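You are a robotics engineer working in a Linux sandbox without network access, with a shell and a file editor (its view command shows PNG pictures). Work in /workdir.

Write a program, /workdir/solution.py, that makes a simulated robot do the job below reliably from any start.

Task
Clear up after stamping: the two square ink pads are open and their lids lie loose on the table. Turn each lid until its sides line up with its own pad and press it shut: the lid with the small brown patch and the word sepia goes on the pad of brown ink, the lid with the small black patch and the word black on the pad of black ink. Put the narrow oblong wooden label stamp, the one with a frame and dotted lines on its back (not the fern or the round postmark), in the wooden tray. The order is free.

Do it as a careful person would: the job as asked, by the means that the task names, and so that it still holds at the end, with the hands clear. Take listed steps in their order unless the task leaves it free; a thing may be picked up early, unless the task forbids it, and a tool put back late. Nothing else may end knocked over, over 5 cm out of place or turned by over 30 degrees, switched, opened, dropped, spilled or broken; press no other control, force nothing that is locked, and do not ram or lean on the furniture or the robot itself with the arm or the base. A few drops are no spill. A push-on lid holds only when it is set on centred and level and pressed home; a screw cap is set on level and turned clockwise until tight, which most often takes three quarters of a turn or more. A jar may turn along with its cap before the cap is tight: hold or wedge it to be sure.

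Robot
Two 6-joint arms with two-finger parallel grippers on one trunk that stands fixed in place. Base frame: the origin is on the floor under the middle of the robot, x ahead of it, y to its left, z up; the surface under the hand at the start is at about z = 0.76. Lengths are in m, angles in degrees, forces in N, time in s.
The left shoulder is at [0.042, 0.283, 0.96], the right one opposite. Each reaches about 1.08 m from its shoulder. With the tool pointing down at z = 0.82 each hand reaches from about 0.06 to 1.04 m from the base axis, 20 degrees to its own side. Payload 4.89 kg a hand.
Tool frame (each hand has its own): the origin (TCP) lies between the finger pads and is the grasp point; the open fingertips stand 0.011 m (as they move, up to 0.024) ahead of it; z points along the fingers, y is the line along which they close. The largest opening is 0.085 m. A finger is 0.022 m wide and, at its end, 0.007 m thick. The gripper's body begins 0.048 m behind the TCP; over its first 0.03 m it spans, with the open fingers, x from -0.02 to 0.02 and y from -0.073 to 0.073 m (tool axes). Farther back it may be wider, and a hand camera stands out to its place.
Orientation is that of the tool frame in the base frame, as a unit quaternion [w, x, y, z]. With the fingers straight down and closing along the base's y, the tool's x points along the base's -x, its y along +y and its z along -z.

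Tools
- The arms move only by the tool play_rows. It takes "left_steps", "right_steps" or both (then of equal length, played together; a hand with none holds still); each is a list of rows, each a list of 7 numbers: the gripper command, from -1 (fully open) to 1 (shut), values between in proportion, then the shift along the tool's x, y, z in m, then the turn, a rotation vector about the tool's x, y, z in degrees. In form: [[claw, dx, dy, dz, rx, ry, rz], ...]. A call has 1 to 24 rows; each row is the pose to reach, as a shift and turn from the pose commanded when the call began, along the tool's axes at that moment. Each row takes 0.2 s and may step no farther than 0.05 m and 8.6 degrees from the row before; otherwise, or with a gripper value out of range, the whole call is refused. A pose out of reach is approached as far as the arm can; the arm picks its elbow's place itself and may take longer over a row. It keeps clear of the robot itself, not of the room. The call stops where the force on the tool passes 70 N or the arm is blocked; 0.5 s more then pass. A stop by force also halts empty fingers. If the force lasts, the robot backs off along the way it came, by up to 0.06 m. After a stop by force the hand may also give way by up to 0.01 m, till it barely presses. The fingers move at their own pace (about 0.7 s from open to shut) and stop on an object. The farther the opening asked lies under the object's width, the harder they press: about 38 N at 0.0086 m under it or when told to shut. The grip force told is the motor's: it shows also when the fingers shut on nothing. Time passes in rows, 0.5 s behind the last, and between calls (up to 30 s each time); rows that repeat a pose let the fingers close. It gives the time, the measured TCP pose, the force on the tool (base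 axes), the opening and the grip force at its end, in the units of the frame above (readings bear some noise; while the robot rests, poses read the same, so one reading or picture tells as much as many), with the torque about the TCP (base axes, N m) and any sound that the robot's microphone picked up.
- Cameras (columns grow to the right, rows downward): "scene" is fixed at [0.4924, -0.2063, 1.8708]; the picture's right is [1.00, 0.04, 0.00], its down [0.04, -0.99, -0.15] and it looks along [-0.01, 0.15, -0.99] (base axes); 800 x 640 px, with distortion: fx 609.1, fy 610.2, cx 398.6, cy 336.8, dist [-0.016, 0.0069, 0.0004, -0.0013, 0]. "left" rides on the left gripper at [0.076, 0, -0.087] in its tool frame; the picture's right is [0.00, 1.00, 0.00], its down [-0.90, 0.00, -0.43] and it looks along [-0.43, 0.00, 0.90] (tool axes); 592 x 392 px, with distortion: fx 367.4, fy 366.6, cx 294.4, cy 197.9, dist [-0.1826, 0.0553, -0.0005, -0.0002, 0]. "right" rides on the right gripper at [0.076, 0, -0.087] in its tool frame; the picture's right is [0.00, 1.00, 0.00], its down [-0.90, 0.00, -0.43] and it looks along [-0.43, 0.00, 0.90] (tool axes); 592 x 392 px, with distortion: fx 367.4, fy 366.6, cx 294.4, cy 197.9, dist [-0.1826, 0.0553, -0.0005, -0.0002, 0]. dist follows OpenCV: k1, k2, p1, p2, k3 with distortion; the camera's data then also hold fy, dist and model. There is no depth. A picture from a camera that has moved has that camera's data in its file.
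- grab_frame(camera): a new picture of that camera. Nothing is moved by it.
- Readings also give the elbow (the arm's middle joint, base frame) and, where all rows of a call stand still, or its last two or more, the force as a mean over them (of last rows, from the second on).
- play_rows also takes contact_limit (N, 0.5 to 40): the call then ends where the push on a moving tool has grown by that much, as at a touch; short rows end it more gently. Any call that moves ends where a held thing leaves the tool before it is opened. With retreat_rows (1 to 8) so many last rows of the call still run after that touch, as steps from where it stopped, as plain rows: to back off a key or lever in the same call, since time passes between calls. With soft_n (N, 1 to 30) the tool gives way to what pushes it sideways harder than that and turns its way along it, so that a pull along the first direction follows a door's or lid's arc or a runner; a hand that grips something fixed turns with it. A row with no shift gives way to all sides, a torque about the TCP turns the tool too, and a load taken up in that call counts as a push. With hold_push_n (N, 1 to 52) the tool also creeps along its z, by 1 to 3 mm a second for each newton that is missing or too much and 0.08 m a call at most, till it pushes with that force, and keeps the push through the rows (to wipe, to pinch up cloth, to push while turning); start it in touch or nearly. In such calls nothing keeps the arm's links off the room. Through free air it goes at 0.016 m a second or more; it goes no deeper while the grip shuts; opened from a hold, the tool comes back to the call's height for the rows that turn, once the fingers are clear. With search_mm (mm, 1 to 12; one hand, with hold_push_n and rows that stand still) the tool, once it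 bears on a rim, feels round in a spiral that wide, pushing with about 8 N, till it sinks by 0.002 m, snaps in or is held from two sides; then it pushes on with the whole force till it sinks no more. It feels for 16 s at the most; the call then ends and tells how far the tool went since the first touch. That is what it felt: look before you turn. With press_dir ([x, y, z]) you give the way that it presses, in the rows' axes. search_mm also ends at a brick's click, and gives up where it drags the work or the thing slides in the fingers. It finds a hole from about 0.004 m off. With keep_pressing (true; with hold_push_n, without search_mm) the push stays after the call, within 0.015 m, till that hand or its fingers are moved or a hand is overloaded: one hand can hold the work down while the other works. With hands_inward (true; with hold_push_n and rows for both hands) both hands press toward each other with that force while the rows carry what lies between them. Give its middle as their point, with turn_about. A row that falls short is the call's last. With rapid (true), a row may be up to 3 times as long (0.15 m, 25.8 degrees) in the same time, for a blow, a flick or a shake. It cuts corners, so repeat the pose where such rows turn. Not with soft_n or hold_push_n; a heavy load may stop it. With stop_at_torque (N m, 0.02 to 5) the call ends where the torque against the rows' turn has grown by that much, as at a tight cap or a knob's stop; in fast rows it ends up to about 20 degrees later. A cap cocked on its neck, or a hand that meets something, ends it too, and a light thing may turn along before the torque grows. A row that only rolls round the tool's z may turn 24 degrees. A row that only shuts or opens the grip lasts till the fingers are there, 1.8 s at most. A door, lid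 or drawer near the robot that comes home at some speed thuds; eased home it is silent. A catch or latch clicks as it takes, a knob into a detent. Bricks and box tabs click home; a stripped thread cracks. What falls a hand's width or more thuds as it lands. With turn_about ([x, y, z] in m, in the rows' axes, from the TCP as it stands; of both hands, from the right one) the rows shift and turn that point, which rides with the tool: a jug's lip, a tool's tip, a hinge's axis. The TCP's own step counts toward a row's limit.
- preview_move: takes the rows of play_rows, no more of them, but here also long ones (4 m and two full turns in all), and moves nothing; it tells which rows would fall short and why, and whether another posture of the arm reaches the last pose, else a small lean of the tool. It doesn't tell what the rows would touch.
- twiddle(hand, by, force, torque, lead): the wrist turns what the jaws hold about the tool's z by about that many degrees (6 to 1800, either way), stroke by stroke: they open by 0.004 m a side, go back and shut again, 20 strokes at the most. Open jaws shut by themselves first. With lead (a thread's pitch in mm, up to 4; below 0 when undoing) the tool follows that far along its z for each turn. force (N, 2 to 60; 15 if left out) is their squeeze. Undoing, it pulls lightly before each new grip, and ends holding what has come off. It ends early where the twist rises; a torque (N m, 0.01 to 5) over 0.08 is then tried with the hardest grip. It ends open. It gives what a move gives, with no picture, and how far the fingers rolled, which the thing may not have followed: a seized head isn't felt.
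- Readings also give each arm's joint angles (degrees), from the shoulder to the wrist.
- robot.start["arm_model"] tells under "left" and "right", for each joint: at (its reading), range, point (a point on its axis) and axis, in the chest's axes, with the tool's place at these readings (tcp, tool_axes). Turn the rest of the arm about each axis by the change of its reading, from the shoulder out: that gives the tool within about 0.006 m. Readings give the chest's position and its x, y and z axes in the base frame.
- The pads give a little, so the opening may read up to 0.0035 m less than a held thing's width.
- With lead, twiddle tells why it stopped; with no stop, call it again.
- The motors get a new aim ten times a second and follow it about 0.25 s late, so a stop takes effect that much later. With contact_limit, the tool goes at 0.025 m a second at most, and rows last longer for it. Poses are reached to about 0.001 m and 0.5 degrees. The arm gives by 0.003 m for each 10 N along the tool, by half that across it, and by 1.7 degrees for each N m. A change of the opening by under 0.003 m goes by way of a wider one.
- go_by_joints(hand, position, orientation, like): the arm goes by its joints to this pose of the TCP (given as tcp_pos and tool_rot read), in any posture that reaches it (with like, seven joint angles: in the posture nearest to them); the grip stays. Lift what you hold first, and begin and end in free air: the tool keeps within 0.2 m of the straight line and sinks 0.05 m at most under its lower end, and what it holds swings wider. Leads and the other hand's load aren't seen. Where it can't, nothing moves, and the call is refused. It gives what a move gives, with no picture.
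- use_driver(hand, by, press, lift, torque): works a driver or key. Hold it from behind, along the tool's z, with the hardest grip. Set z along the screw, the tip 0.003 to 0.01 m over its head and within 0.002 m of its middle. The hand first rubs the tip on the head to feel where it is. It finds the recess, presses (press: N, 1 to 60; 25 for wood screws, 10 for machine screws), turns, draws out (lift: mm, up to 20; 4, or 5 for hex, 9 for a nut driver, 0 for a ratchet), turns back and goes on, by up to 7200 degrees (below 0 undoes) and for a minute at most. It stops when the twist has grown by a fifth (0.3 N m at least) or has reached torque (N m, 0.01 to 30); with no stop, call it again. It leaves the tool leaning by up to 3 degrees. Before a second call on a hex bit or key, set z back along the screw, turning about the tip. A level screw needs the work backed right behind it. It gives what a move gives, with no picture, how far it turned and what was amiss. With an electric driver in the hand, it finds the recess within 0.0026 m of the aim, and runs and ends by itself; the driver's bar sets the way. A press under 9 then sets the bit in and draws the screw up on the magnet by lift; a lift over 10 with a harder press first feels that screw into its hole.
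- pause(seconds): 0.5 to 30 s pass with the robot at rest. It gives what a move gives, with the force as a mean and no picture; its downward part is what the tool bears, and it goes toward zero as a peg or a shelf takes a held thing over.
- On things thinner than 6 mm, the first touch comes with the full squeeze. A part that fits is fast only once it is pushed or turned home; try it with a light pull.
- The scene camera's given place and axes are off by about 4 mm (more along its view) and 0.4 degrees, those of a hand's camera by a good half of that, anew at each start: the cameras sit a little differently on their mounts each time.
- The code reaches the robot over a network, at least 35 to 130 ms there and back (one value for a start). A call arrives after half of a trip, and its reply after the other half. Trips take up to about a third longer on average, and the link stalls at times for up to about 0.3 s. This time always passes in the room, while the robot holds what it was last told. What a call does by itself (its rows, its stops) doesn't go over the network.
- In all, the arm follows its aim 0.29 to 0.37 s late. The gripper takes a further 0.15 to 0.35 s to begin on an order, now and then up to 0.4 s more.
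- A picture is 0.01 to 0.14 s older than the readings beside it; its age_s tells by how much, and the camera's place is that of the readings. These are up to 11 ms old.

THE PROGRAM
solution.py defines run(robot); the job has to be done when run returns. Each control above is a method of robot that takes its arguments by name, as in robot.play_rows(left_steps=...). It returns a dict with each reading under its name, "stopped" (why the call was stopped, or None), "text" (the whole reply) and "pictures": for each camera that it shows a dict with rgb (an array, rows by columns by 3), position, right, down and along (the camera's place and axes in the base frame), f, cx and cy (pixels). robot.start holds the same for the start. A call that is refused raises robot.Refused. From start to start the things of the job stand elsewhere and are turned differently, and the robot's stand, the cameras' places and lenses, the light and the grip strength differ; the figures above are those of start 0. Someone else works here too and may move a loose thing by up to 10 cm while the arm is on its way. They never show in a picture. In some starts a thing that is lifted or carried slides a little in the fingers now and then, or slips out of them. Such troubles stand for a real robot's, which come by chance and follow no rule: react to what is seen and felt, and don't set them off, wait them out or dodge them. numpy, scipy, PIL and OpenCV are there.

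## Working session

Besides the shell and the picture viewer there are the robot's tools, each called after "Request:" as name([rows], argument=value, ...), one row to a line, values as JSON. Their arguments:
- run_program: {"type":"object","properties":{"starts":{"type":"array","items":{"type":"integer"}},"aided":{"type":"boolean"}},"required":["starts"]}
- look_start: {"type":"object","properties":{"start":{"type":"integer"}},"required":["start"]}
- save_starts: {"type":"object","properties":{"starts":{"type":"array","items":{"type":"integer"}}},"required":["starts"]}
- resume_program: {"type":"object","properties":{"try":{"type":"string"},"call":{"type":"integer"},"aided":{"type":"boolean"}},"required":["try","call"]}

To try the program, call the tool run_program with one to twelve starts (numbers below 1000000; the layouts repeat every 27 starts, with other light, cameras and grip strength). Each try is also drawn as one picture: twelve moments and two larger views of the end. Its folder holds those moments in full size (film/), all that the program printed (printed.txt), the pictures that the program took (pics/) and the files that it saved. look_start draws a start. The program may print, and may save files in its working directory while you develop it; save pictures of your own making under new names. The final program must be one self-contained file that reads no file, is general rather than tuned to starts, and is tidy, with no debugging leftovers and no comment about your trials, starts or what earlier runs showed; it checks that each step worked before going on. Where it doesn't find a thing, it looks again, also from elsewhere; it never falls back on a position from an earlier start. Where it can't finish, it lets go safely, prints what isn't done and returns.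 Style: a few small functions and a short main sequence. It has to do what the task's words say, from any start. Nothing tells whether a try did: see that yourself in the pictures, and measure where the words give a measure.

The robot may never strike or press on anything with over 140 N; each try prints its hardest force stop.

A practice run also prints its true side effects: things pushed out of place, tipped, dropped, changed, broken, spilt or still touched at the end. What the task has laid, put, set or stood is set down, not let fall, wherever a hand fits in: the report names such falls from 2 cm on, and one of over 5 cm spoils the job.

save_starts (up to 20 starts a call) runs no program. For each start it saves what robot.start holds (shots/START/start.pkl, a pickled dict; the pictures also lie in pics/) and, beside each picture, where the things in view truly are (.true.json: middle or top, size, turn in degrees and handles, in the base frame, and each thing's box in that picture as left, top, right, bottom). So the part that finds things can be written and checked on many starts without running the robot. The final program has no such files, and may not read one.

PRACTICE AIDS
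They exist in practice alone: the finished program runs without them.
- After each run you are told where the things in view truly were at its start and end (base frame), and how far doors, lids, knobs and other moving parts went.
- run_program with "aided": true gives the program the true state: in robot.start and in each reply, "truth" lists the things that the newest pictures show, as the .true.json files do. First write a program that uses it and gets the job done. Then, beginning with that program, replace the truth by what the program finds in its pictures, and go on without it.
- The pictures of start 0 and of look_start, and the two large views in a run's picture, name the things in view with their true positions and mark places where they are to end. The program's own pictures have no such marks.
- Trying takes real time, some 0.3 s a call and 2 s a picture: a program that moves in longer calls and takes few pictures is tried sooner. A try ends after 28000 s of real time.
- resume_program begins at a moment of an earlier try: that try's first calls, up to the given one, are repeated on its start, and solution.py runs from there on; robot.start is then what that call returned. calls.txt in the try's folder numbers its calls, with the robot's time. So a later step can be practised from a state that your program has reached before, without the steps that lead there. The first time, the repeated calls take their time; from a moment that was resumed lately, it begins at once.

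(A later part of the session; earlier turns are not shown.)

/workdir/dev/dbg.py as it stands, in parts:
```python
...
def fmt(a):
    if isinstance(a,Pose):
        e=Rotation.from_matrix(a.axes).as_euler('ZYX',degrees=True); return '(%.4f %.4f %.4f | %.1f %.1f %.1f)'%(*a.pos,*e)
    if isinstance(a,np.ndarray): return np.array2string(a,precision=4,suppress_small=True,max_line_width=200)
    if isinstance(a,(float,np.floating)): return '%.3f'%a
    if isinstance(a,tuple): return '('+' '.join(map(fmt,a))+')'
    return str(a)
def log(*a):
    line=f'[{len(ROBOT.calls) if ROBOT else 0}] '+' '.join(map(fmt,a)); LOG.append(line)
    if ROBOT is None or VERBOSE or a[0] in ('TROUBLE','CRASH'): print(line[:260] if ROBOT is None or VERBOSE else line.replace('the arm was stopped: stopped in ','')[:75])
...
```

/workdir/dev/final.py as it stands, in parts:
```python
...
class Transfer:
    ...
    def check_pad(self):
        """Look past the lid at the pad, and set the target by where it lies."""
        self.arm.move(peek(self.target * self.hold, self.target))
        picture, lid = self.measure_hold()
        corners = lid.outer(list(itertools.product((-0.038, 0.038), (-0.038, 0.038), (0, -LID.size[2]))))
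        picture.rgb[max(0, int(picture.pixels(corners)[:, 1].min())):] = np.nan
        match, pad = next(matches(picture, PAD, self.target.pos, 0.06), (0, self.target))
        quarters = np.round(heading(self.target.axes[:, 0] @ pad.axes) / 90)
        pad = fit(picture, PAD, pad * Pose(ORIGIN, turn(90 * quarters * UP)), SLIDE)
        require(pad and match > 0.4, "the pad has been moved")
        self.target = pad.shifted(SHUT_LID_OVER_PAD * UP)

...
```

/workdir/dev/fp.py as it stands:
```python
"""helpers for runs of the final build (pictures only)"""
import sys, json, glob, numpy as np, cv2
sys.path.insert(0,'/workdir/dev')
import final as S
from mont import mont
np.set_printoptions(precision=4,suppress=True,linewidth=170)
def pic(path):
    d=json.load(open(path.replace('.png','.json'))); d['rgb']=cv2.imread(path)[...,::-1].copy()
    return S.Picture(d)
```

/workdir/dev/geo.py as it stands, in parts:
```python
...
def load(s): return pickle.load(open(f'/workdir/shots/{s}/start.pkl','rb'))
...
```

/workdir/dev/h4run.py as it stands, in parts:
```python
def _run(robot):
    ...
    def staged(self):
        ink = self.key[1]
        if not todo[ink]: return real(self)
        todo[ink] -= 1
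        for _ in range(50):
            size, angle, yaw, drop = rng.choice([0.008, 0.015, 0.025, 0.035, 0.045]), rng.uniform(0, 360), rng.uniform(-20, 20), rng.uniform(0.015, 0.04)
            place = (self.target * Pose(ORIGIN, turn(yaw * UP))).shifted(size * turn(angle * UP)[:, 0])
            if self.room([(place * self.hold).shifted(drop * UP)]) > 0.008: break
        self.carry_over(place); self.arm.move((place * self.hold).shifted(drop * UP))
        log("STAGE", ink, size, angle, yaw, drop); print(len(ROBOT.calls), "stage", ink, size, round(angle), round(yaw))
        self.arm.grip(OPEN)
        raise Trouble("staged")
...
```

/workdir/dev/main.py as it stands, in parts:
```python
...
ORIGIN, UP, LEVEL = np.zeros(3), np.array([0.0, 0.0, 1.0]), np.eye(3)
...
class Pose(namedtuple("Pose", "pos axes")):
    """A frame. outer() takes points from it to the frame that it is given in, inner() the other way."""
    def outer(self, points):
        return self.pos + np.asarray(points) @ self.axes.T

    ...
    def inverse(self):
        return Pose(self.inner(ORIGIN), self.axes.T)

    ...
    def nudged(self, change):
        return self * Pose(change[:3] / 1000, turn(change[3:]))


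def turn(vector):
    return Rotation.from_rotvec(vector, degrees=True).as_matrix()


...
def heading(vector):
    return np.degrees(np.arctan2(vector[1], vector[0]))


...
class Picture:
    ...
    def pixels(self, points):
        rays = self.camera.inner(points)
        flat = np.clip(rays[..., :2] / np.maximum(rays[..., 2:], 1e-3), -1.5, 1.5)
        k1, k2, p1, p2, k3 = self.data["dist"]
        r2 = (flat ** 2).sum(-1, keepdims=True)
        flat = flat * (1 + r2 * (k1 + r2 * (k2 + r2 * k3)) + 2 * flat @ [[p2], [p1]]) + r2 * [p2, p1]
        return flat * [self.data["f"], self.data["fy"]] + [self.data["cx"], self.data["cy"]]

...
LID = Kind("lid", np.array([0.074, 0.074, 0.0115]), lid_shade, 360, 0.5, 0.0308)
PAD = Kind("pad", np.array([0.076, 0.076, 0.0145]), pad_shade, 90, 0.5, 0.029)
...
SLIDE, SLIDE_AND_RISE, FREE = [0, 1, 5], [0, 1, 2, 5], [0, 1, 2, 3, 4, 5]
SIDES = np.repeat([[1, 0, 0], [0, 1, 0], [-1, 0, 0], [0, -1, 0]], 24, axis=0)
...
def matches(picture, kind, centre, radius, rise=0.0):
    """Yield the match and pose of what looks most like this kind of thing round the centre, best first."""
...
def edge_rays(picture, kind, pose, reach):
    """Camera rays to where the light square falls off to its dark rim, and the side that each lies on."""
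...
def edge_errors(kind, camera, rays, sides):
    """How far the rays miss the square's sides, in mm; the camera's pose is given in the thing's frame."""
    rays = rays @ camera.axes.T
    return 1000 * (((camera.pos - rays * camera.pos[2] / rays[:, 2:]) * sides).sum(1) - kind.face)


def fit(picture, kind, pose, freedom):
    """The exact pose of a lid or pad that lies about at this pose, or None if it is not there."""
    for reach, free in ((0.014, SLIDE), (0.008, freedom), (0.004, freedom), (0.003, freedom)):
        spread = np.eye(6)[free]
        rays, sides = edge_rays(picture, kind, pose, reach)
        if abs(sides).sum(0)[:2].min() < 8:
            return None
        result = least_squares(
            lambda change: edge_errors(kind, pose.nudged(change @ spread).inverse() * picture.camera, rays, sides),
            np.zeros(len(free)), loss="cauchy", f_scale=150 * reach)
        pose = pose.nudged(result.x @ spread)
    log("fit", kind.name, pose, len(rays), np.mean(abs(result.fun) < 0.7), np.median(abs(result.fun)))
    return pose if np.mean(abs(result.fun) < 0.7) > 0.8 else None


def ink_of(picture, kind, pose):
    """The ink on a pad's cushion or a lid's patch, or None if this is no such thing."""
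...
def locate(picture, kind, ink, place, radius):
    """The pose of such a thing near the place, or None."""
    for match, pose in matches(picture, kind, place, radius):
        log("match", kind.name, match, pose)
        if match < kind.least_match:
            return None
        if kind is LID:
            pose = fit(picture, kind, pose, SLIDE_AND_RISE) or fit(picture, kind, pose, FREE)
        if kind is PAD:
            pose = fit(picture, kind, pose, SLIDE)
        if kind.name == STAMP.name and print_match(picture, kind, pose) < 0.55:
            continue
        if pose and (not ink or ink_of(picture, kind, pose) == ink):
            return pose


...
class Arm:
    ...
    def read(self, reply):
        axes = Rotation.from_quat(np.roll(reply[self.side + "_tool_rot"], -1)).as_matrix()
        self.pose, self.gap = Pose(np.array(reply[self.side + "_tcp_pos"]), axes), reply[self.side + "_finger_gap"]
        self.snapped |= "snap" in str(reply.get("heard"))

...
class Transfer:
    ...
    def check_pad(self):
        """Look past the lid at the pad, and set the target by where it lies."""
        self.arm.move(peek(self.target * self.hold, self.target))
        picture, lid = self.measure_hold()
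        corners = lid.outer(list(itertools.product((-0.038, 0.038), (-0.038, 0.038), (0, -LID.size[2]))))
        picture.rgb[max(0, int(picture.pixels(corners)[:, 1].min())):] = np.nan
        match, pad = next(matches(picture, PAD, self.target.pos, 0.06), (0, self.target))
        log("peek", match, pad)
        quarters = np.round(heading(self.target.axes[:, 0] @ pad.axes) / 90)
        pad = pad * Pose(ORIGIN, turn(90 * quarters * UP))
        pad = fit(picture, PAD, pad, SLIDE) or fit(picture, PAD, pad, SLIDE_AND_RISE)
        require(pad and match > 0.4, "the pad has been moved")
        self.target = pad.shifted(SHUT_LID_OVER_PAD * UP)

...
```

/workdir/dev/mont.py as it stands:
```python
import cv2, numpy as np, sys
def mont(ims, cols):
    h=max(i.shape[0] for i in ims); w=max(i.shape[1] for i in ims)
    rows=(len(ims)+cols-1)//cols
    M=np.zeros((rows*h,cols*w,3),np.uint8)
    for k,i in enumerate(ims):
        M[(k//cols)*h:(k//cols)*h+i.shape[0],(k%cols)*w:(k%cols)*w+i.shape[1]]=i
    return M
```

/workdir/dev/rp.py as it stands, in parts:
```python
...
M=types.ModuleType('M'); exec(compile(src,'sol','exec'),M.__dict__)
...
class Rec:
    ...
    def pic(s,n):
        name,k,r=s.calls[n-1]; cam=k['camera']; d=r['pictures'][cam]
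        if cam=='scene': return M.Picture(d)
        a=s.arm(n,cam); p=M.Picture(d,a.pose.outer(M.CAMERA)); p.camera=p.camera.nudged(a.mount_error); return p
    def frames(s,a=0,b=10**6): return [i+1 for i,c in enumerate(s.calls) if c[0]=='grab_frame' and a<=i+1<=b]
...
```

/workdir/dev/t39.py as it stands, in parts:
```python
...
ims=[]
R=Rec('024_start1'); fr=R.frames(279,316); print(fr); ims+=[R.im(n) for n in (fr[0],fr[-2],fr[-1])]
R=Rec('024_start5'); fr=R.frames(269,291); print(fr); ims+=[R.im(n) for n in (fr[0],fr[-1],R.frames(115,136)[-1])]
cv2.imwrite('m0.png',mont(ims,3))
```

View /workdir/dev/m0.png

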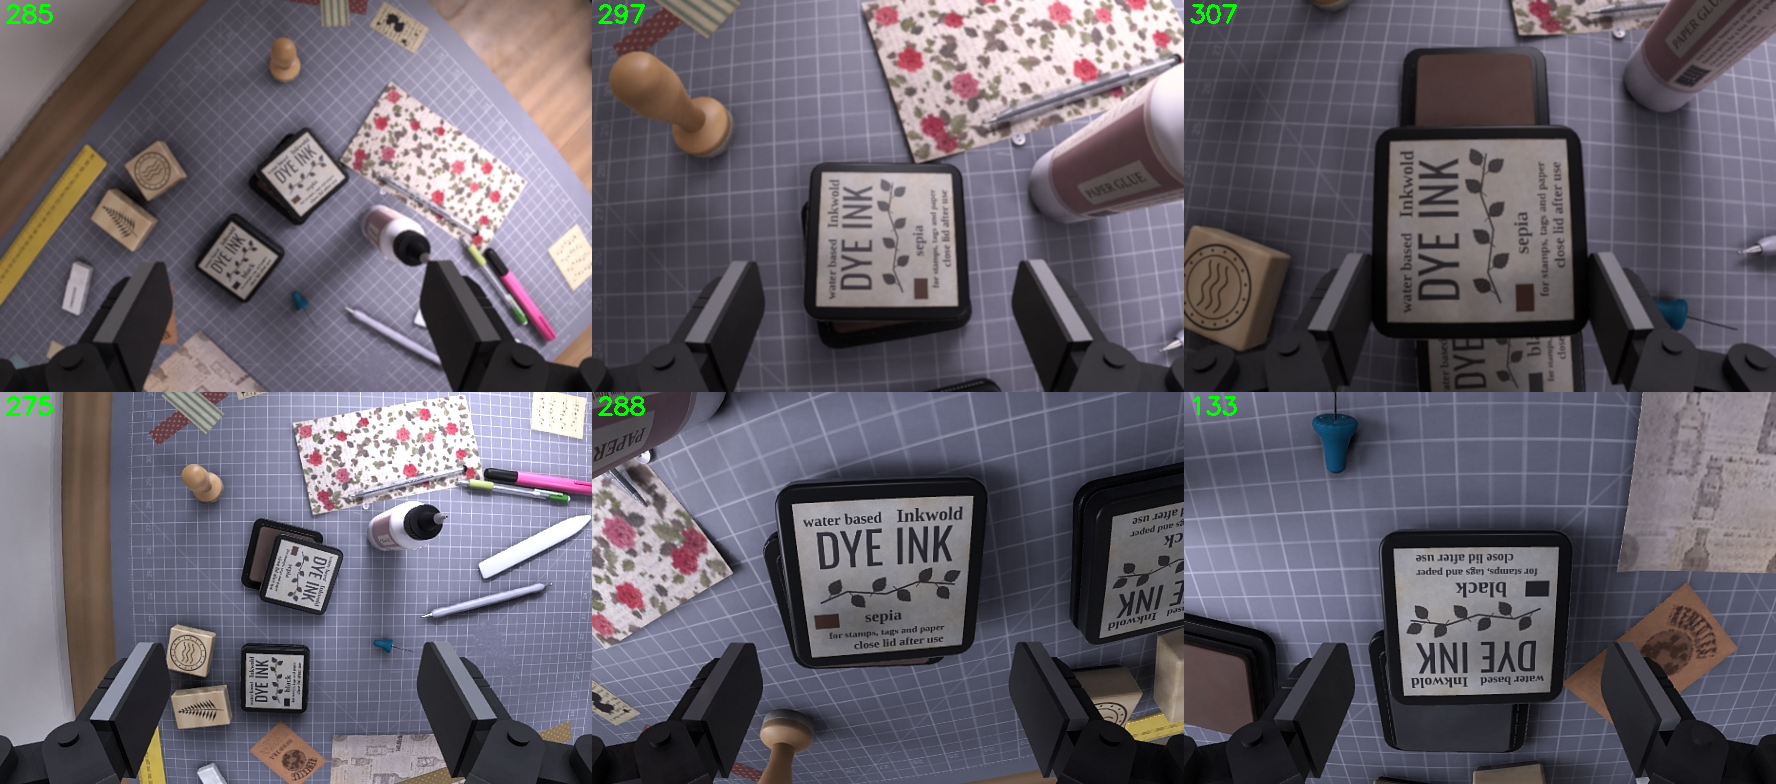

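```bash
cd /workdir/dev; cat > t40.py <<'EOF'
from rp import *
ims=[]
def trace(p,kind,pose,freedom,sched,im0):
    for reach, free in sched:
        spread = np.eye(6)[free]
        rays, sides = M.edge_rays(p, kind, pose, reach)
        r = M.least_squares(lambda c: M.edge_errors(kind, pose.nudged(c @ spread).inverse() * p.camera, rays, sides), np.zeros(len(free)), loss="cauchy", f_scale=150 * reach)
        pose = pose.nudged(r.x @ spread); print(reach,M.fmt(pose),np.mean(abs(r.fun)<0.7).round(2),r.nfev,r.status,[np.median(r.fun[(sides==s).all(1)]).round(2) for s in M.SIDES[::24] if (sides==s).all(1).any()])
    im=cv2.resize(im0,None,fx=2,fy=2)
    for u,err in zip(p.pixels(p.camera.outer(rays)),r.fun): cv2.circle(im,(int(u[0]*2+0.5),int(u[1]*2+0.5)),1,(0,255,0) if abs(err)<0.7 else (0,0,255),-1)
    ims.append(im[40:660,330:860])
S=lambda f:((0.014, M.SLIDE), (0.008, f), (0.004, f), (0.003, f))
R=Rec('024_start1'); p=R.pic(307); im=R.im(307)
lid=M.fit(p,M.LID,M.Pose(np.array((0.8914,0.0505,0.8196)),M.turn(5.1*M.UP)),M.FREE)
corners = lid.outer(list(itertools.product((-0.038, 0.038), (-0.038, 0.038), (0, -M.LID.size[2]))))
p.rgb[max(0, int(p.pixels(corners)[:, 1].min())):] = np.nan
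trace(p,M.PAD,M.Pose(np.array((0.8987,-0.0079,0.7745)),M.turn(0*M.UP)),M.SLIDE,S(M.SLIDE),im)
R=Rec('024_start5')
trace(R.pic(288),M.LID,M.Pose(np.array((0.8398,0.0041,0.7748)),M.turn(163.8*M.UP)),M.FREE,S(M.FREE),R.im(288))
trace(R.pic(133),M.LID,M.Pose(np.array((0.8174,0.1310,0.7726)),M.turn(-0.9*M.UP)),M.FREE,S(M.FREE),R.im(133))
cv2.imwrite('m0.png',mont(ims,3))
EOF
python t40.py
```

```text
[0] fit lid (0.8914 0.0505 0.8196 | 5.1 -0.1 -0.9) 96 1.000 0.018
0.014 (0.8985 -0.0117 0.7745 | 3.2 0.0 0.0) 0.78 9 2 [np.float64(-0.05), np.float64(-0.02), np.float64(0.16)]
0.008 (0.8982 -0.0124 0.7745 | 3.7 0.0 0.0) 0.77 7 2 [np.float64(0.08), np.float64(-0.02), np.float64(-0.05)]
0.004 (0.8982 -0.0126 0.7745 | 4.5 0.0 0.0) 0.69 6 2 [np.float64(0.03), np.float64(0.92), np.float64(-0.03)]
0.003 (0.8982 -0.0126 0.7745 | 4.5 0.0 0.0) 0.69 5 2 [np.float64(-0.0), np.float64(1.17), np.float64(-0.02)]
0.014 (0.8424 0.0026 0.7748 | 165.3 0.0 0.0) 0.25 12 2 [np.float64(0.07), np.float64(2.13), np.float64(4.8), np.float64(1.46)]
0.008 (0.8399 0.0035 0.7816 | 164.7 1.1 2.9) 0.71 15 2 [np.float64(-0.1), np.float64(0.13), np.float64(-5.09), np.float64(0.15)]
0.004 (0.8401 0.0036 0.7820 | 164.7 2.8 4.0) 0.77 23 2 [np.float64(-0.05), np.float64(0.15), np.float64(-0.4), np.float64(0.07)]
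0.003 (0.8403 0.0035 0.7819 | 165.0 3.4 3.2) 0.77 11 2 [np.float64(-0.04), np.float64(0.19), np.float64(-0.45), np.float64(0.04)]
0.014 (0.8197 0.1306 0.7726 | 0.2 0.0 0.0) 0.21 14 2 [np.float64(10.01), np.float64(1.5), np.float64(0.49), np.float64(2.24)]
0.008 (0.8159 0.1306 0.7798 | -1.1 4.1 -3.0) 0.61 10 2 [np.float64(-0.28), np.float64(0.2), np.float64(-0.1), np.float64(0.18)]
0.004 (0.8160 0.1304 0.7796 | -1.5 4.6 -2.4) 0.7 8 2 [np.float64(-0.15), np.float64(0.33), np.float64(-0.02), np.float64(0.14)]
0.003 (0.8160 0.1304 0.7796 | -1.0 4.6 -1.6) 0.66 34 2 [np.float64(-0.06), np.float64(0.29), np.float64(-0.02), np.float64(0.21)]
```

View /workdir/dev/m0.png

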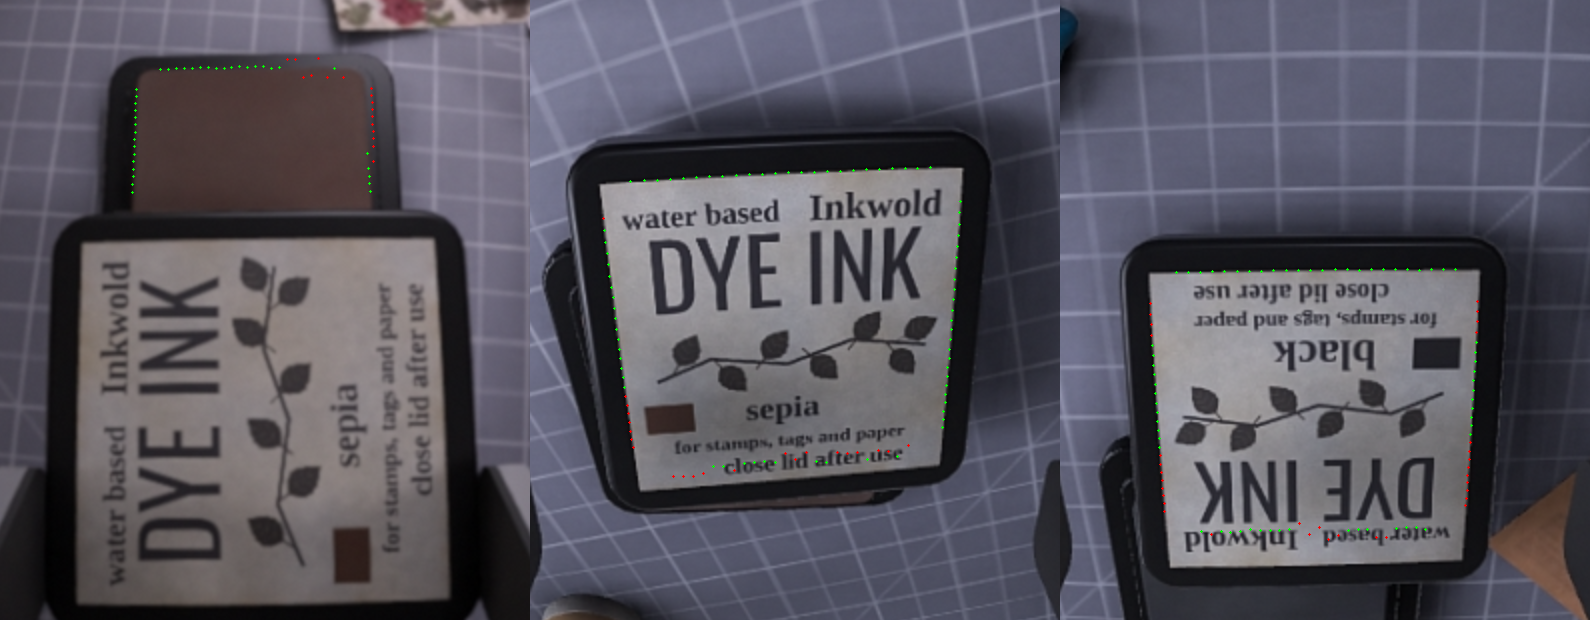

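```bash
cd /workdir/dev; cat > t41.py <<'EOF'
from rp import *
import glob
M.log=lambda *a:None
def tilt(p): return None if p is None else (np.degrees(p.axes[:2,2]).round(1), round(p.pos[2],4))
def tilted(p,pose):
    for k,t in enumerate((M.ORIGIN,*12*M.SIDES[::24])):
        lid=M.fit(p,M.LID,pose*M.Pose(M.ORIGIN,M.turn(t)),M.FREE)
        if lid: return k,lid
    return None,None
for d in sorted(glob.glob('/workdir/runs/024_*')):
    R=Rec(d.split('/')[-1]); L=R.log.split('\n')
    for i,l in enumerate(L):
        m=re.match(r'\[(\d+)\] STAGE (\w+)',l)
        if not m: continue
        n=int(m[1]); far=R.frames(n)[0]; p=R.pic(far); a=p.camera.axes[:,2]; c=p.camera.pos+a*(0.76-p.camera.pos[2])/a[2]
        for mm,pose in M.matches(p,M.LID,c,0.25):
            level=M.fit(p,M.LID,pose,M.SLIDE_AND_RISE); free=M.fit(p,M.LID,pose,M.FREE); f=level or free
            if mm<0.5 or f and M.ink_of(p,M.LID,f)==m[2]: break
        if mm<0.5: print(d[-9:],n,'not found'); continue
        near=[int(x[1]) for x in (re.match(r'\[(\d+)\] fit lid',y) for y in L[i:]) if x and int(x[1])>far and R.pic(int(x[1])).camera.pos[2]<1.0][0]
        q=R.pic(near); k,t=tilted(q,f); k2,t2=tilted(q,free) if free else (None,None)
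        print(d[-9:],n,round(mm,2),'level',tilt(level),'free',tilt(free),'| near',k,tilt(t),'from free',k2)
EOF
python t41.py
cat > t42.py <<'EOF'
from fp import *
import pickle
R=[r for r in pickle.load(open('lidcases.pkl','rb')) if r[3] is not None and r[1]>0.6 and r[4][0][1]/r[4][1][1]<0.8]
T=[]
for r in R[::2]:
    p=pic(r[0]); 
    for yaw in [S.heading(next(S.matches(p,S.LID,r[2],0.01))[1].axes[:,0])]:
        f=S.fit(p,S.LID,S.Pose(r[2],S.turn(yaw*S.UP)),S.FREE)
        if f: T.append(np.degrees(np.arccos(f.axes[2,2])))
print(np.histogram(T,[0,1,2,3,4,5,6,8,10,15,30,90]))
EOF
python t42.py
```

```text
24_start1 66 0.7 level None free (array([ 3.5, 10.2]), np.float64(0.7829)) | near 0 (array([ 2.7, 10.5]), np.float64(0.7809)) from free 0
24_start1 94 0.65 level (array([0., 0.]), np.float64(0.7804)) free (array([-6.4,  9.9]), np.float64(0.7843)) | near 0 (array([-5.7,  9.3]), np.float64(0.7824)) from free 0
24_start1 122 0.68 level (array([0., 0.]), np.float64(0.7822)) free (array([10. , -8.3]), np.float64(0.7869)) | near 0 (array([ 9.8, -8.5]), np.float64(0.7842)) from free 0
24_start1 226 0.73 level (array([0., 0.]), np.float64(0.7796)) free (array([8.7, 9.8]), np.float64(0.7866)) | near 0 (array([8.8, 9.6]), np.float64(0.784)) from free 0
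24_start1 252 0.71 level (array([0., 0.]), np.float64(0.779)) free (array([-9.5,  7.6]), np.float64(0.7849)) | near 0 (array([-9.2,  6.6]), np.float64(0.7829)) from free 0
24_start1 279 0.6 level (array([0., 0.]), np.float64(0.7833)) free (array([-2.3, -7.6]), np.float64(0.7855)) | near 0 (array([-2.7, -7.7]), np.float64(0.7835)) from free 0
_start134 61 0.59 level (array([0., 0.]), np.float64(0.7812)) free (array([ 4.1, -9.8]), np.float64(0.7846)) | near 0 (array([ 4. , -9.4]), np.float64(0.7816)) from free 0
_start134 87 0.78 level (array([0., 0.]), np.float64(0.7785)) free (array([-5.7,  8.4]), np.float64(0.7838)) | near 0 (array([-5.6,  8.2]), np.float64(0.7816)) from free 0
_start134 114 0.69 level (array([0., 0.]), np.float64(0.779)) free (array([-8.3,  7.5]), np.float64(0.7841)) | near 0 (array([-8.5,  7.6]), np.float64(0.7825)) from free 0
_start134 199 0.64 level (array([0., 0.]), np.float64(0.7806)) free (array([ 6.8, -8.2]), np.float64(0.7831)) | near 0 (array([ 7.7, -8.4]), np.float64(0.781)) from free 0
_start134 234 0.72 level (array([0., 0.]), np.float64(0.7789)) free (array([9.1, 5.2]), np.float64(0.783)) | near 0 (array([9.3, 5.6]), np.float64(0.781)) from free 0
_start134 260 0.68 level (array([0., 0.]), np.float64(0.7779)) free (array([ -2.1, -10.9]), np.float64(0.7819)) | near 0 (array([ -2., -11.]), np.float64(0.7803)) from free 0
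4_start22 61 0.72 level (array([0., 0.]), np.float64(0.7753)) free (array([-11.6,  -2. ]), np.float64(0.7818)) | near 0 (array([-11.4,  -2.3]), np.float64(0.7815)) from free 0
4_start22 87 0.7 level (array([0., 0.]), np.float64(0.776)) free (array([-10.9,   4.1]), np.float64(0.7814)) | near 0 (array([-10.5,   4.3]), np.float64(0.7817)) from free 0
4_start22 113 0.75 level (array([0., 0.]), np.float64(0.7752)) free (array([-3.4, 12.1]), np.float64(0.7824)) | near 0 (array([-3.3, 12.5]), np.float64(0.7831)) from free 0
4_start22 197 0.62 level (array([0., 0.]), np.float64(0.7801)) free (array([-3.8, -7.7]), np.float64(0.7816)) | near 0 (array([-3.8, -7.9]), np.float64(0.7823)) from free 0
4_start22 223 0.78 level (array([0., 0.]), np.float64(0.7745)) free (array([10. ,  3.9]), np.float64(0.7788)) | near 0 (array([10.4,  3.4]), np.float64(0.7793)) from free 0
4_start22 249 0.81 level (array([0., 0.]), np.float64(0.7766)) free (array([ 9.8, -3.2]), np.float64(0.7804)) | near 0 (array([10.1, -3.5]), np.float64(0.7814)) from free 0
24_start5 63 0.75 level (array([0., 0.]), np.float64(0.774)) free (array([-4.5, 10. ]), np.float64(0.7807)) | near 0 (array([-4.2,  9.7]), np.float64(0.7814)) from free 0
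24_start5 89 0.69 level (array([0., 0.]), np.float64(0.7765)) free (array([8.1, 3.8]), np.float64(0.7808)) | near 0 (array([8.5, 3.7]), np.float64(0.7823)) from free 0
24_start5 115 0.75 level (array([0., 0.]), np.float64(0.7726)) free (array([-10.5,   3.1]), np.float64(0.7796)) | near 1 (array([-10.3,   2.6]), np.float64(0.7811)) from free 0
24_start5 213 0.8 level (array([0., 0.]), np.float64(0.7725)) free (array([-9.8,  2.9]), np.float64(0.7791)) | near 0 (array([-9.9,  2.5]), np.float64(0.7805)) from free 0
24_start5 241 0.77 level (array([0., 0.]), np.float64(0.7725)) free (array([-10.6,   2. ]), np.float64(0.7783)) | near 0 (array([-10.7,   2.5]), np.float64(0.7802)) from free 0
24_start5 269 0.74 level (array([0., 0.]), np.float64(0.7748)) free (array([-7.2,  8.9]), np.float64(0.7815)) | near 2 (array([-7.3,  9.2]), np.float64(0.7831)) from free 0
(array([333,  61,  15,   2,   1,   2,   2,   1,   1,   0,   0]), array([ 0,  1,  2,  3,  4,  5,  6,  8, 10, 15, 30, 90]))
```

```bash
cd /workdir/dev; python - <<'EOF'
s=open('main.py').read()
def rep(a,b):
    global s
    assert s.count(a)==1,(s.count(a),a); s=s.replace(a,b)
rep('''        pad = pad * Pose(ORIGIN, turn(90 * quarters * UP))
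        pad = fit(picture, PAD, pad, SLIDE) or fit(picture, PAD, pad, SLIDE_AND_RISE)
''','''        pad = fit(picture, PAD, pad * Pose(ORIGIN, turn(90 * quarters * UP)), SLIDE)
''')
rep("pose = fit(picture, kind, pose, SLIDE_AND_RISE) or fit(picture, kind, pose, FREE)","pose = fit(picture, kind, pose, FREE) or fit(picture, kind, pose, SLIDE_AND_RISE)")
rep("    return pose if np.mean(abs(result.fun) < 0.7) > 0.8 else None\n","""    least_share = 0.8 if kind is LID else 0.6  # glare on a pad's rim can hide a stretch of the edge
    return pose if np.mean(abs(result.fun) < 0.7) > least_share else None
""")
open('main.py','w').write(s)
s=open('h4run.py').read()
rep("rng.choice([0.008, 0.015, 0.025, 0.035, 0.045])","rng.choice([0.005, 0.012, 0.025, 0.04, 0.06, 0.08, 0.1])")
rep("rng.uniform(0.015, 0.04)","rng.uniform(0.025, 0.08)")
open('h4run.py','w').write(s)
EOF
cat main.py dbg.py h4run.py > ../solution.py
```

```text
(no output)
```

Request:
run_program(starts=[1,5,2,23,11,17], aided=true)

```text
start 1: the program ran to its end; ended at 535 s after 305 calls; force stops 0; side effects: none; picture: runs/025_start1/film.png
truly, at the start (base frame, m): label rubber stamp middle [0.387, -0.074, 0.772], turned -138.0 degrees; paper tray top [0.347, -0.371, 0.764], turned -25.0 degrees; ink pad middle [0.881, 0.093, 0.769], turned -84.0 degrees; ink pad middle [0.898, -0.012, 0.769], turned -85.0 degrees; heat tool power key middle [0.648, -0.38, 0.805], slid to -0.0 (shut 0.0, open 0.002); heat tool middle [0.656, -0.38, 0.782], turned 180.0 degrees; dotted paper strip middle [0.669, 0.241, 0.763]; music paper slip middle [0.585, -0.19, 0.763]; catalogue page middle [0.741, 0.249, 0.763]; pen cap middle [0.666, -0.11, 0.768], turned 87.0 degrees; rose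 patterned paper middle [0.791, -0.132, 0.763]; clear ballpoint pen middle [0.773, -0.098, 0.766], turned 15.0 degrees; mechanical pencil middle [0.648, -0.095, 0.768], turned -5.0 degrees; glue bottle middle [0.8, -0.043, 0.845], turned -90.0 degrees; felt pen middle [0.602, -0.106, 0.77], turned 87.0 degrees; ink blotted slip middle [0.935, -0.212, 0.762]
truly, at the end (base frame, m): label rubber stamp middle [0.387, -0.074, 0.772], turned -138.0 degrees; paper tray top [0.347, -0.371, 0.764], turned -25.0 degrees; ink pad middle [0.88, 0.094, 0.769], turned -83.0 degrees; ink pad middle [0.897, -0.014, 0.769], turned -84.0 degrees; wooden tray middle [0.347, -0.371, 0.771], turned -25.0 degrees; heat tool power key middle [0.648, -0.38, 0.805], slid to -0.0 (shut 0.0, open 0.002); mug middle [0.6, -0.56, 0.807], turned 110.0 degrees; floral pocket blank middle [0.6, 0.585, 0.762]; heat tool middle [0.656, -0.38, 0.782], turned 180.0 degrees; lever tag punch middle [0.595, 0.73, 0.788], turned -90.0 degrees; music paper slip middle [0.585, -0.19, 0.763]
truly, parts that move: heat tool power key slides from 0 (shut) to 2 (open) mm: -0 at the start, -0 to -0 on the way, -0 at the end; binder clip jaw turns from 0 (shut) to 30 (open) degrees: -0 at the start, -0 to -0 on the way, -0 at the end
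66 stage black 0.04 103 -15
92 stage black 0.08 111 -1
120 stage black 0.005 330 -1
done black
209 stage brown 0.005 63 0
236 stage brown 0.04 149 -7
262 stage brown 0.005 65 15
done brown

start 5: the program ran to its end; ended at 588 s after 320 calls; force stops 0; side effects: none; picture: runs/025_start5/film.png
truly, at the start (base frame, m): label rubber stamp middle [0.422, -0.098, 0.774], turned -42.0 degrees; paper tray top [0.307, -0.37, 0.764], turned -26.0 degrees; ink pad middle [0.869, 0.118, 0.769], turned -92.0 degrees; ink pad middle [0.861, -0.013, 0.769], turned -104.0 degrees; heat tool power key middle [0.598, -0.38, 0.805], slid to -0.0 (shut 0.0, open 0.002); heat tool middle [0.606, -0.38, 0.782], turned 180.0 degrees; ink pad lid middle [0.51, 0.1, 0.768], turned -55.0 degrees; dotted paper strip middle [0.619, 0.241, 0.763]; music paper slip middle [0.535, -0.19, 0.763]; pen cap middle [0.616, -0.11, 0.768], turned 87.0 degrees; mechanical pencil middle [0.598, -0.095, 0.768], turned -5.0 degrees; catalogue page middle [0.691, 0.249, 0.763]; felt pen middle [0.552, -0.106, 0.77], turned 87.0 degrees; rose patterned paper middle [0.741, -0.132, 0.763]; clear ballpoint pen middle [0.723, -0.098, 0.766], turned 15.0 degrees; scoring stylus middle [0.626, 0.031, 0.767], turned -167.0 degrees
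truly, at the end (base frame, m): label rubber stamp middle [0.422, -0.098, 0.774], turned -42.0 degrees; paper tray top [0.307, -0.37, 0.764], turned -26.0 degrees; ink pad middle [0.871, 0.113, 0.769], turned -90.0 degrees; ink pad middle [0.861, -0.014, 0.769], turned -103.0 degrees; punch lever middle [0.519, 0.73, 0.834], turned to -0.0 degrees (shut 0.0, open 17.0); heat tool power key middle [0.598, -0.38, 0.805], slid to -0.0 (shut 0.0, open 0.002); mug middle [0.55, -0.56, 0.807], turned 110.0 degrees; heat tool middle [0.606, -0.38, 0.782], turned 180.0 degrees; floral pocket blank middle [0.55, 0.585, 0.762]; wooden tray middle [0.307, -0.37, 0.771], turned -26.0 degrees; lever tag punch middle [0.545, 0.73, 0.788], turned -90.0 degrees; music paper slip middle [0.535, -0.19, 0.763]; kraft tag middle [0.69, 0.575, 0.763]
truly, parts that move: heat tool power key slides from 0 (shut) to 2 (open) mm: -0 at the start, -0 to -0 on the way, -0 at the end; punch lever turns from 0 (shut) to 17 (open) degrees: -0 at the start, -0 to -0 on the way, -0 at the end; binder clip jaw turns from 0 (shut) to 30 (open) degrees: -0 at the start, -0 to -0 on the way, -0 at the end
63 stage black 0.08 110 -2
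[88] TROUBLE the fingers met something beside the lid
112 stage black 0.005 349 9
138 stage black 0.06 185 -1
done black
223 stage brown 0.012 181 -1
251 stage brown 0.012 142 -3
278 stage brown 0.06 66 -17
done brown

start 2: the program ran to its end; ended at 404 s after 226 calls; force stops 0; side effects: none; picture: runs/025_start2/film.png
truly, at the start (base frame, m): label rubber stamp middle [0.352, -0.026, 0.772], turned -71.0 degrees; paper tray top [0.333, -0.478, 0.764], turned 17.0 degrees; ink pad middle [0.851, 0.14, 0.769], turned -8.0 degrees; ink pad middle [0.823, 0.032, 0.769], turned -177.0 degrees; dotted paper strip middle [0.619, 0.291, 0.763]; glue stopper pin middle [0.737, 0.133, 0.771], turned -102.0 degrees; scoring stylus middle [0.626, 0.081, 0.767], turned -167.0 degrees; catalogue page middle [0.691, 0.299, 0.763]; heat tool power key middle [0.598, -0.33, 0.805], slid to -0.0 (shut 0.0, open 0.002); ink pad lid middle [0.51, 0.15, 0.768], turned -55.0 degrees; glue bottle middle [0.75, 0.007, 0.845], turned -90.0 degrees; heat tool middle [0.606, -0.33, 0.782], turned 180.0 degrees; music paper slip middle [0.535, -0.14, 0.763]; bone folder middle [0.564, 0.015, 0.765], turned -155.0 degrees; kraft trade card middle [0.854, 0.267, 0.763]; felt pen middle [0.552, -0.056, 0.77], turned 87.0 degrees
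truly, at the end (base frame, m): label rubber stamp middle [0.352, -0.026, 0.772], turned -71.0 degrees; paper tray top [0.333, -0.478, 0.764], turned 17.0 degrees; ink pad middle [0.871, 0.189, 0.769], turned -23.0 degrees; ink pad middle [0.829, 0.028, 0.769], turned 180.0 degrees; mug middle [0.55, -0.51, 0.807], turned 110.0 degrees; heat tool power key middle [0.598, -0.33, 0.805], slid to -0.0 (shut 0.0, open 0.002); punch lever middle [0.519, 0.78, 0.834], turned to -0.0 degrees (shut 0.0, open 17.0); wooden tray middle [0.333, -0.478, 0.771], turned 17.0 degrees; floral pocket blank middle [0.55, 0.635, 0.762]; heat tool middle [0.606, -0.33, 0.782], turned 180.0 degrees; lever tag punch middle [0.545, 0.78, 0.788], turned -90.0 degrees; kraft tag middle [0.69, 0.625, 0.763]; music paper slip middle [0.535, -0.14, 0.763]
truly, parts that move: heat tool power key slides from 0 (shut) to 2 (open) mm: -0 at the start, -0 to -0 on the way, -0 at the end; punch lever turns from 0 (shut) to 17 (open) degrees: -0 at the start, -0 to -0 on the way, -0 at the end
63 stage black 0.08 180 -4
94 stage black 0.06 225 19
122 stage black 0.04 65 6
[150] TROUBLE the fingers missed the lid
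[183] TROUBLE the pad has been moved
[206] TROUBLE the fingers missed the lid
[223] TROUBLE the lid has been moved
NOT DONE black

start 23: the program ran to its end; ended at 571 s after 301 calls; force stops 0; side effects: none; picture: runs/025_start23/film.png
truly, at the start (base frame, m): label rubber stamp middle [0.355, 0.001, 0.772], turned 2.0 degrees; paper tray top [0.362, -0.343, 0.764], turned 18.0 degrees; ink pad middle [0.919, 0.168, 0.769], turned -92.0 degrees; ink pad middle [0.893, 0.046, 0.769], turned 121.0 degrees; heat tool power key middle [0.648, -0.33, 0.805], slid to -0.0 (shut 0.0, open 0.002); heat tool middle [0.656, -0.33, 0.782], turned 180.0 degrees; music paper slip middle [0.585, -0.14, 0.763]; felt pen middle [0.602, -0.056, 0.77], turned 87.0 degrees; dotted paper strip middle [0.669, 0.291, 0.763]; wooden tray middle [0.362, -0.343, 0.771], turned 18.0 degrees; pen cap middle [0.666, -0.06, 0.768], turned 87.0 degrees; ink pad lid middle [0.56, 0.15, 0.768], turned -55.0 degrees; mechanical pencil middle [0.649, -0.045, 0.768], turned -5.0 degrees; catalogue page middle [0.741, 0.299, 0.763]; mug middle [0.6, -0.51, 0.807], turned 110.0 degrees; scoring stylus middle [0.676, 0.081, 0.767], turned -167.0 degrees
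truly, at the end (base frame, m): label rubber stamp middle [0.355, 0.001, 0.772], turned 2.0 degrees; paper tray top [0.362, -0.343, 0.764], turned 18.0 degrees; ink pad middle [0.919, 0.167, 0.769], turned -91.0 degrees; ink pad middle [0.894, 0.044, 0.769], turned 122.0 degrees; mug middle [0.6, -0.51, 0.807], turned 110.0 degrees; wooden tray middle [0.362, -0.343, 0.771], turned 18.0 degrees; heat tool power key middle [0.648, -0.33, 0.805], slid to -0.0 (shut 0.0, open 0.002); punch lever middle [0.569, 0.78, 0.834], turned to -0.0 degrees (shut 0.0, open 17.0); floral pocket blank middle [0.6, 0.635, 0.762]; heat tool middle [0.656, -0.33, 0.782], turned 180.0 degrees; lever tag punch middle [0.595, 0.78, 0.788], turned -90.0 degrees
truly, parts that move: heat tool power key slides from 0 (shut) to 2 (open) mm: -0 at the start, -0 to -0 on the way, -0 at the end; punch lever turns from 0 (shut) to 17 (open) degrees: -0 at the start, -0 to -0 on the way, -0 at the end; binder clip jaw turns from 0 (shut) to 30 (open) degrees: -0 at the start, -0 to -0 on the way, -0 at the end
63 stage black 0.025 56 -11
91 stage black 0.06 281 -11
121 stage black 0.012 70 -4
done black
204 stage brown 0.08 85 -16
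232 stage brown 0.025 25 -7
261 stage brown 0.025 102 4
done brown

start 11: the program ran to its end; ended at 529 s after 305 calls; force stops 0; side effects: none; picture: runs/025_start11/film.png
truly, at the start (base frame, m): label rubber stamp middle [0.251, 0.02, 0.772], turned 26.0 degrees; paper tray top [0.379, -0.324, 0.765], turned 4.0 degrees; ink pad middle [0.846, 0.121, 0.769], turned -3.0 degrees; ink pad middle [0.844, 0.006, 0.769], turned 101.0 degrees; music paper slip middle [0.535, -0.19, 0.763]; heat tool power key middle [0.598, -0.38, 0.805], slid to -0.0 (shut 0.0, open 0.002); felt pen middle [0.552, -0.106, 0.77], turned 87.0 degrees; wooden tray middle [0.379, -0.324, 0.772], turned 4.0 degrees; heat tool middle [0.606, -0.38, 0.782], turned 180.0 degrees; pen cap middle [0.616, -0.11, 0.768], turned 87.0 degrees; mechanical pencil middle [0.599, -0.094, 0.768], turned -5.0 degrees; dotted paper strip middle [0.619, 0.241, 0.763]; bone folder middle [0.564, -0.035, 0.765], turned -155.0 degrees; catalogue page middle [0.69, 0.249, 0.763]; clear ballpoint pen middle [0.723, -0.098, 0.766], turned 15.0 degrees; ink pad lid middle [0.51, 0.1, 0.768], turned -55.0 degrees
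truly, at the end (base frame, m): label rubber stamp middle [0.251, 0.02, 0.772], turned 26.0 degrees; paper tray top [0.379, -0.324, 0.765], turned 4.0 degrees; ink pad middle [0.846, 0.121, 0.769], turned -4.0 degrees; ink pad middle [0.844, 0.005, 0.769], turned 101.0 degrees; punch lever middle [0.519, 0.73, 0.834], turned to -0.0 degrees (shut 0.0, open 17.0); heat tool power key middle [0.598, -0.38, 0.805], slid to -0.0 (shut 0.0, open 0.002); mug middle [0.55, -0.56, 0.807], turned 110.0 degrees; wooden tray middle [0.379, -0.324, 0.772], turned 4.0 degrees; heat tool middle [0.606, -0.38, 0.782], turned 180.0 degrees; floral pocket blank middle [0.55, 0.585, 0.762]; lever tag punch middle [0.545, 0.73, 0.788], turned -90.0 degrees; music paper slip middle [0.535, -0.19, 0.763]; kraft tag middle [0.69, 0.575, 0.763]
truly, parts that move: heat tool power key slides from 0 (shut) to 2 (open) mm: -0 at the start, -0 to -0 on the way, -0 at the end; punch lever turns from 0 (shut) to 17 (open) degrees: -0 at the start, -0 to -0 on the way, -0 at the end; binder clip jaw turns from 0 (shut) to 30 (open) degrees: -0 at the start, -0 to -0 on the way, -0 at the end
63 stage black 0.04 131 -11
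89 stage black 0.06 186 13
119 stage black 0.012 301 19
done black
203 stage brown 0.012 174 -12
231 stage brown 0.08 105 -6
259 stage brown 0.1 155 18
done brown

start 17: the program ran to its end; ended at 521 s after 295 calls; force stops 0; side effects: none; picture: runs/025_start17/film.png
truly, at the start (base frame, m): label rubber stamp middle [0.234, -0.014, 0.772], turned -85.0 degrees; paper tray top [0.292, -0.263, 0.764], turned 174.0 degrees; ink pad middle [0.831, 0.265, 0.769], turned 116.0 degrees; ink pad middle [0.861, 0.155, 0.769], turned -179.0 degrees; music paper slip middle [0.535, -0.04, 0.763]; felt pen middle [0.552, 0.044, 0.77], turned 87.0 degrees; heat tool power key middle [0.598, -0.23, 0.805], slid to -0.0 (shut 0.0, open 0.002); pen cap middle [0.616, 0.04, 0.768], turned 87.0 degrees; mechanical pencil middle [0.599, 0.056, 0.768], turned -5.0 degrees; heat tool middle [0.606, -0.23, 0.782], turned 180.0 degrees; bone folder middle [0.564, 0.115, 0.765], turned -155.0 degrees; clear ballpoint pen middle [0.723, 0.052, 0.766], turned 15.0 degrees; rose patterned paper middle [0.741, 0.018, 0.763]; glue bottle middle [0.75, 0.107, 0.845], turned -90.0 degrees; dotted paper strip middle [0.619, 0.391, 0.763]; catalogue page middle [0.69, 0.399, 0.763]
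truly, at the end (base frame, m): label rubber stamp middle [0.234, -0.014, 0.772], turned -85.0 degrees; paper tray top [0.292, -0.263, 0.764], turned 174.0 degrees; ink pad middle [0.832, 0.265, 0.769], turned 116.0 degrees; ink pad middle [0.861, 0.153, 0.769], turned -179.0 degrees; mug middle [0.55, -0.41, 0.807], turned 110.0 degrees; heat tool power key middle [0.598, -0.23, 0.805], slid to -0.0 (shut 0.0, open 0.002); wooden tray middle [0.292, -0.263, 0.771], turned 174.0 degrees; heat tool middle [0.606, -0.23, 0.782], turned 180.0 degrees; dotted paper strip middle [0.619, 0.391, 0.763]
truly, parts that move: heat tool power key slides from 0 (shut) to 2 (open) mm: -0 at the start, -0 to -0 on the way, -0 at the end; binder clip jaw turns from 0 (shut) to 30 (open) degrees: -0 at the start, -0 to -0 on the way, -0 at the end
65 stage black 0.1 139 -4
93 stage black 0.012 75 8
119 stage black 0.04 48 -20
done black
201 stage brown 0.012 318 -8
228 stage brown 0.012 33 17
255 stage brown 0.012 70 -13
done brown
```

```bash
cd /workdir/dev; awk -F'[][]' '$2>=63 && $2<=223' ../runs/025_start2/log.txt | grep -v "match\|ink \|miss inf" | cut -c1-130; cat > t43.py <<'EOF'
from rp import *
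R=Rec('025_start2'); fr=[n for n in R.frames(63,223)]; print(fr)
near=[n for n in fr if R.pic(n).camera.pos[2]<1.0]; print(near)
far=[R.frames(n)[0] for n in (122,150,183,206)]
ims=[R.im(n) for n in sorted(far+[n for n in near if n>122])]
cv2.imwrite('m0.png',mont(ims,3))
EOF
python t43.py
```

```text
[63] STAGE black 0.080 179.851 -4.071 0.029
[64] abandon staged
[69] fit lid (0.7597 0.1382 0.7800 | 80.9 0.4 5.2) 96 1.000 0.054
[79] plan 42 (-5 0 0.029 0.029)
[84] fit lid (0.7591 0.1382 0.7772 | 80.9 0.1 6.2) 96 1.000 0.023
[87] gripped 0.074 [-0.0008 -0.0002  0.0018]
[87] carry 0.855 3
[94] STAGE black 0.060 225.433 19.479 0.073
[95] abandon staged
[100] fit lid (0.8530 0.1433 0.7512 | 81.7 -0.3 0.8) 96 0.948 0.084
[102] fit lid (0.7946 0.0940 0.7857 | 10.9 -11.2 -6.5) 96 1.000 0.058
[102] fit lid (0.8504 0.1404 0.7518 | 81.4 1.7 -1.8) 96 1.000 0.057
[110] plan 36 (-5 -0.200 0.012 0.012)
[114] fit lid (0.8520 0.1424 0.7668 | 82.0 -1.5 0.6) 96 0.917 0.041
[117] gripped 0.076 [ 0.0009 -0.0001  0.0038]
[117] carry 0.855 2
[122] STAGE black 0.040 64.721 5.913 0.062
[123] abandon staged
[128] fit lid (0.8709 0.1908 0.7511 | 67.1 -2.5 -1.5) 96 1.000 0.073
[128] fit lid (0.8063 0.1073 0.7786 | -99.1 -4.8 0.3) 96 1.000 0.040
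[130] fit lid (0.8744 0.1951 0.7516 | 67.2 -2.0 0.0) 96 1.000 0.073
[130] fit lid (0.8060 0.1074 0.7797 | -99.1 -4.0 1.7) 96 1.000 0.054
[138] plan 36 (5 -0.200 0.012 0.011)
[143] fit lid (0.8047 0.1078 0.7788 | -98.5 -7.3 10.8) 96 0.833 0.247
[146] gripped 0.061 [ 0.0012 -0.0025  0.0039]
[147] abandon the fingers missed the lid
[150] TROUBLE the fingers missed the lid
[152] fit lid (0.8744 0.1933 0.7513 | 67.3 -1.4 0.2) 96 1.000 0.055
[152] fit lid (0.8153 0.1056 0.7790 | -97.4 -4.4 0.6) 96 1.000 0.034
[160] plan 37 (-5 0 0.011 0.011)
[165] fit lid (0.8157 0.1057 0.7769 | -97.2 -4.3 0.4) 96 1.000 0.021
[168] gripped 0.074 [-0.0008 -0.001   0.    ]
[168] carry 0.855 2
[174] fit lid (0.8573 0.1853 0.8200 | -98.1 -0.1 -0.5) 96 1.000 0.016
[174] hold change (-0.0010 0.0003 0.0001 | 0.1 -0.1 -0.6)
[174] peek 0.274 (0.8640 0.1820 0.7745 | 78.0 0.0 0.0)
[174] abandon the pad has been moved
[174] carry 0.866 2
[179] reply stopped in row 13 (left hand): the force on the tool changed by as muc None
[179] set down [-0.0014 -0.0023  0.0022]
[183] TROUBLE the pad has been moved
[185] fit lid (0.8738 0.1953 0.7520 | -22.7 -0.2 2.0) 96 1.000 0.060
[185] fit lid (0.8143 0.1038 0.7810 | -97.2 -7.4 0.2) 96 1.000 0.057
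[193] plan 36 (-5 0 0.011 0.011)
[198] fit lid (0.8129 0.1040 0.7806 | -96.6 -10.2 11.2) 96 0.844 0.256
[199] miss 0.002 (0.8117 0.1039 0.8267 | 84.4 5.3 168.9) (0.8131 0.1032 0.8275 | 84.5 5.2 168.9) (0.660 -12.165 -82.535)
[202] gripped 0.061 [-0.0016  0.001   0.0017]
[203] abandon the fingers missed the lid
[206] TROUBLE the fingers missed the lid
[208] fit lid (0.8741 0.1932 0.7510 | 67.2 -1.0 -0.6) 96 1.000 0.080
[208] fit lid (0.8203 0.1020 0.7789 | -96.1 -4.7 1.7) 96 1.000 0.038
[216] plan 36 (-5 0 0.011 0.012)
[220] fit lid (0.8191 0.1026 0.7790 | -95.1 -11.2 10.6) 96 0.760 0.139
[220] abandon the lid has been moved
[223] TROUBLE the lid has been moved
[69, 71, 73, 75, 77, 79, 84, 100, 102, 104, 106, 108, 110, 114, 128, 130, 132, 134, 136, 138, 143, 152, 154, 156, 158, 160, 165, 174, 185, 187, 189, 191, 193, 198, 208, 210, 212, 214, 216, 220]
[84, 114, 143, 165, 174, 198, 220]
```

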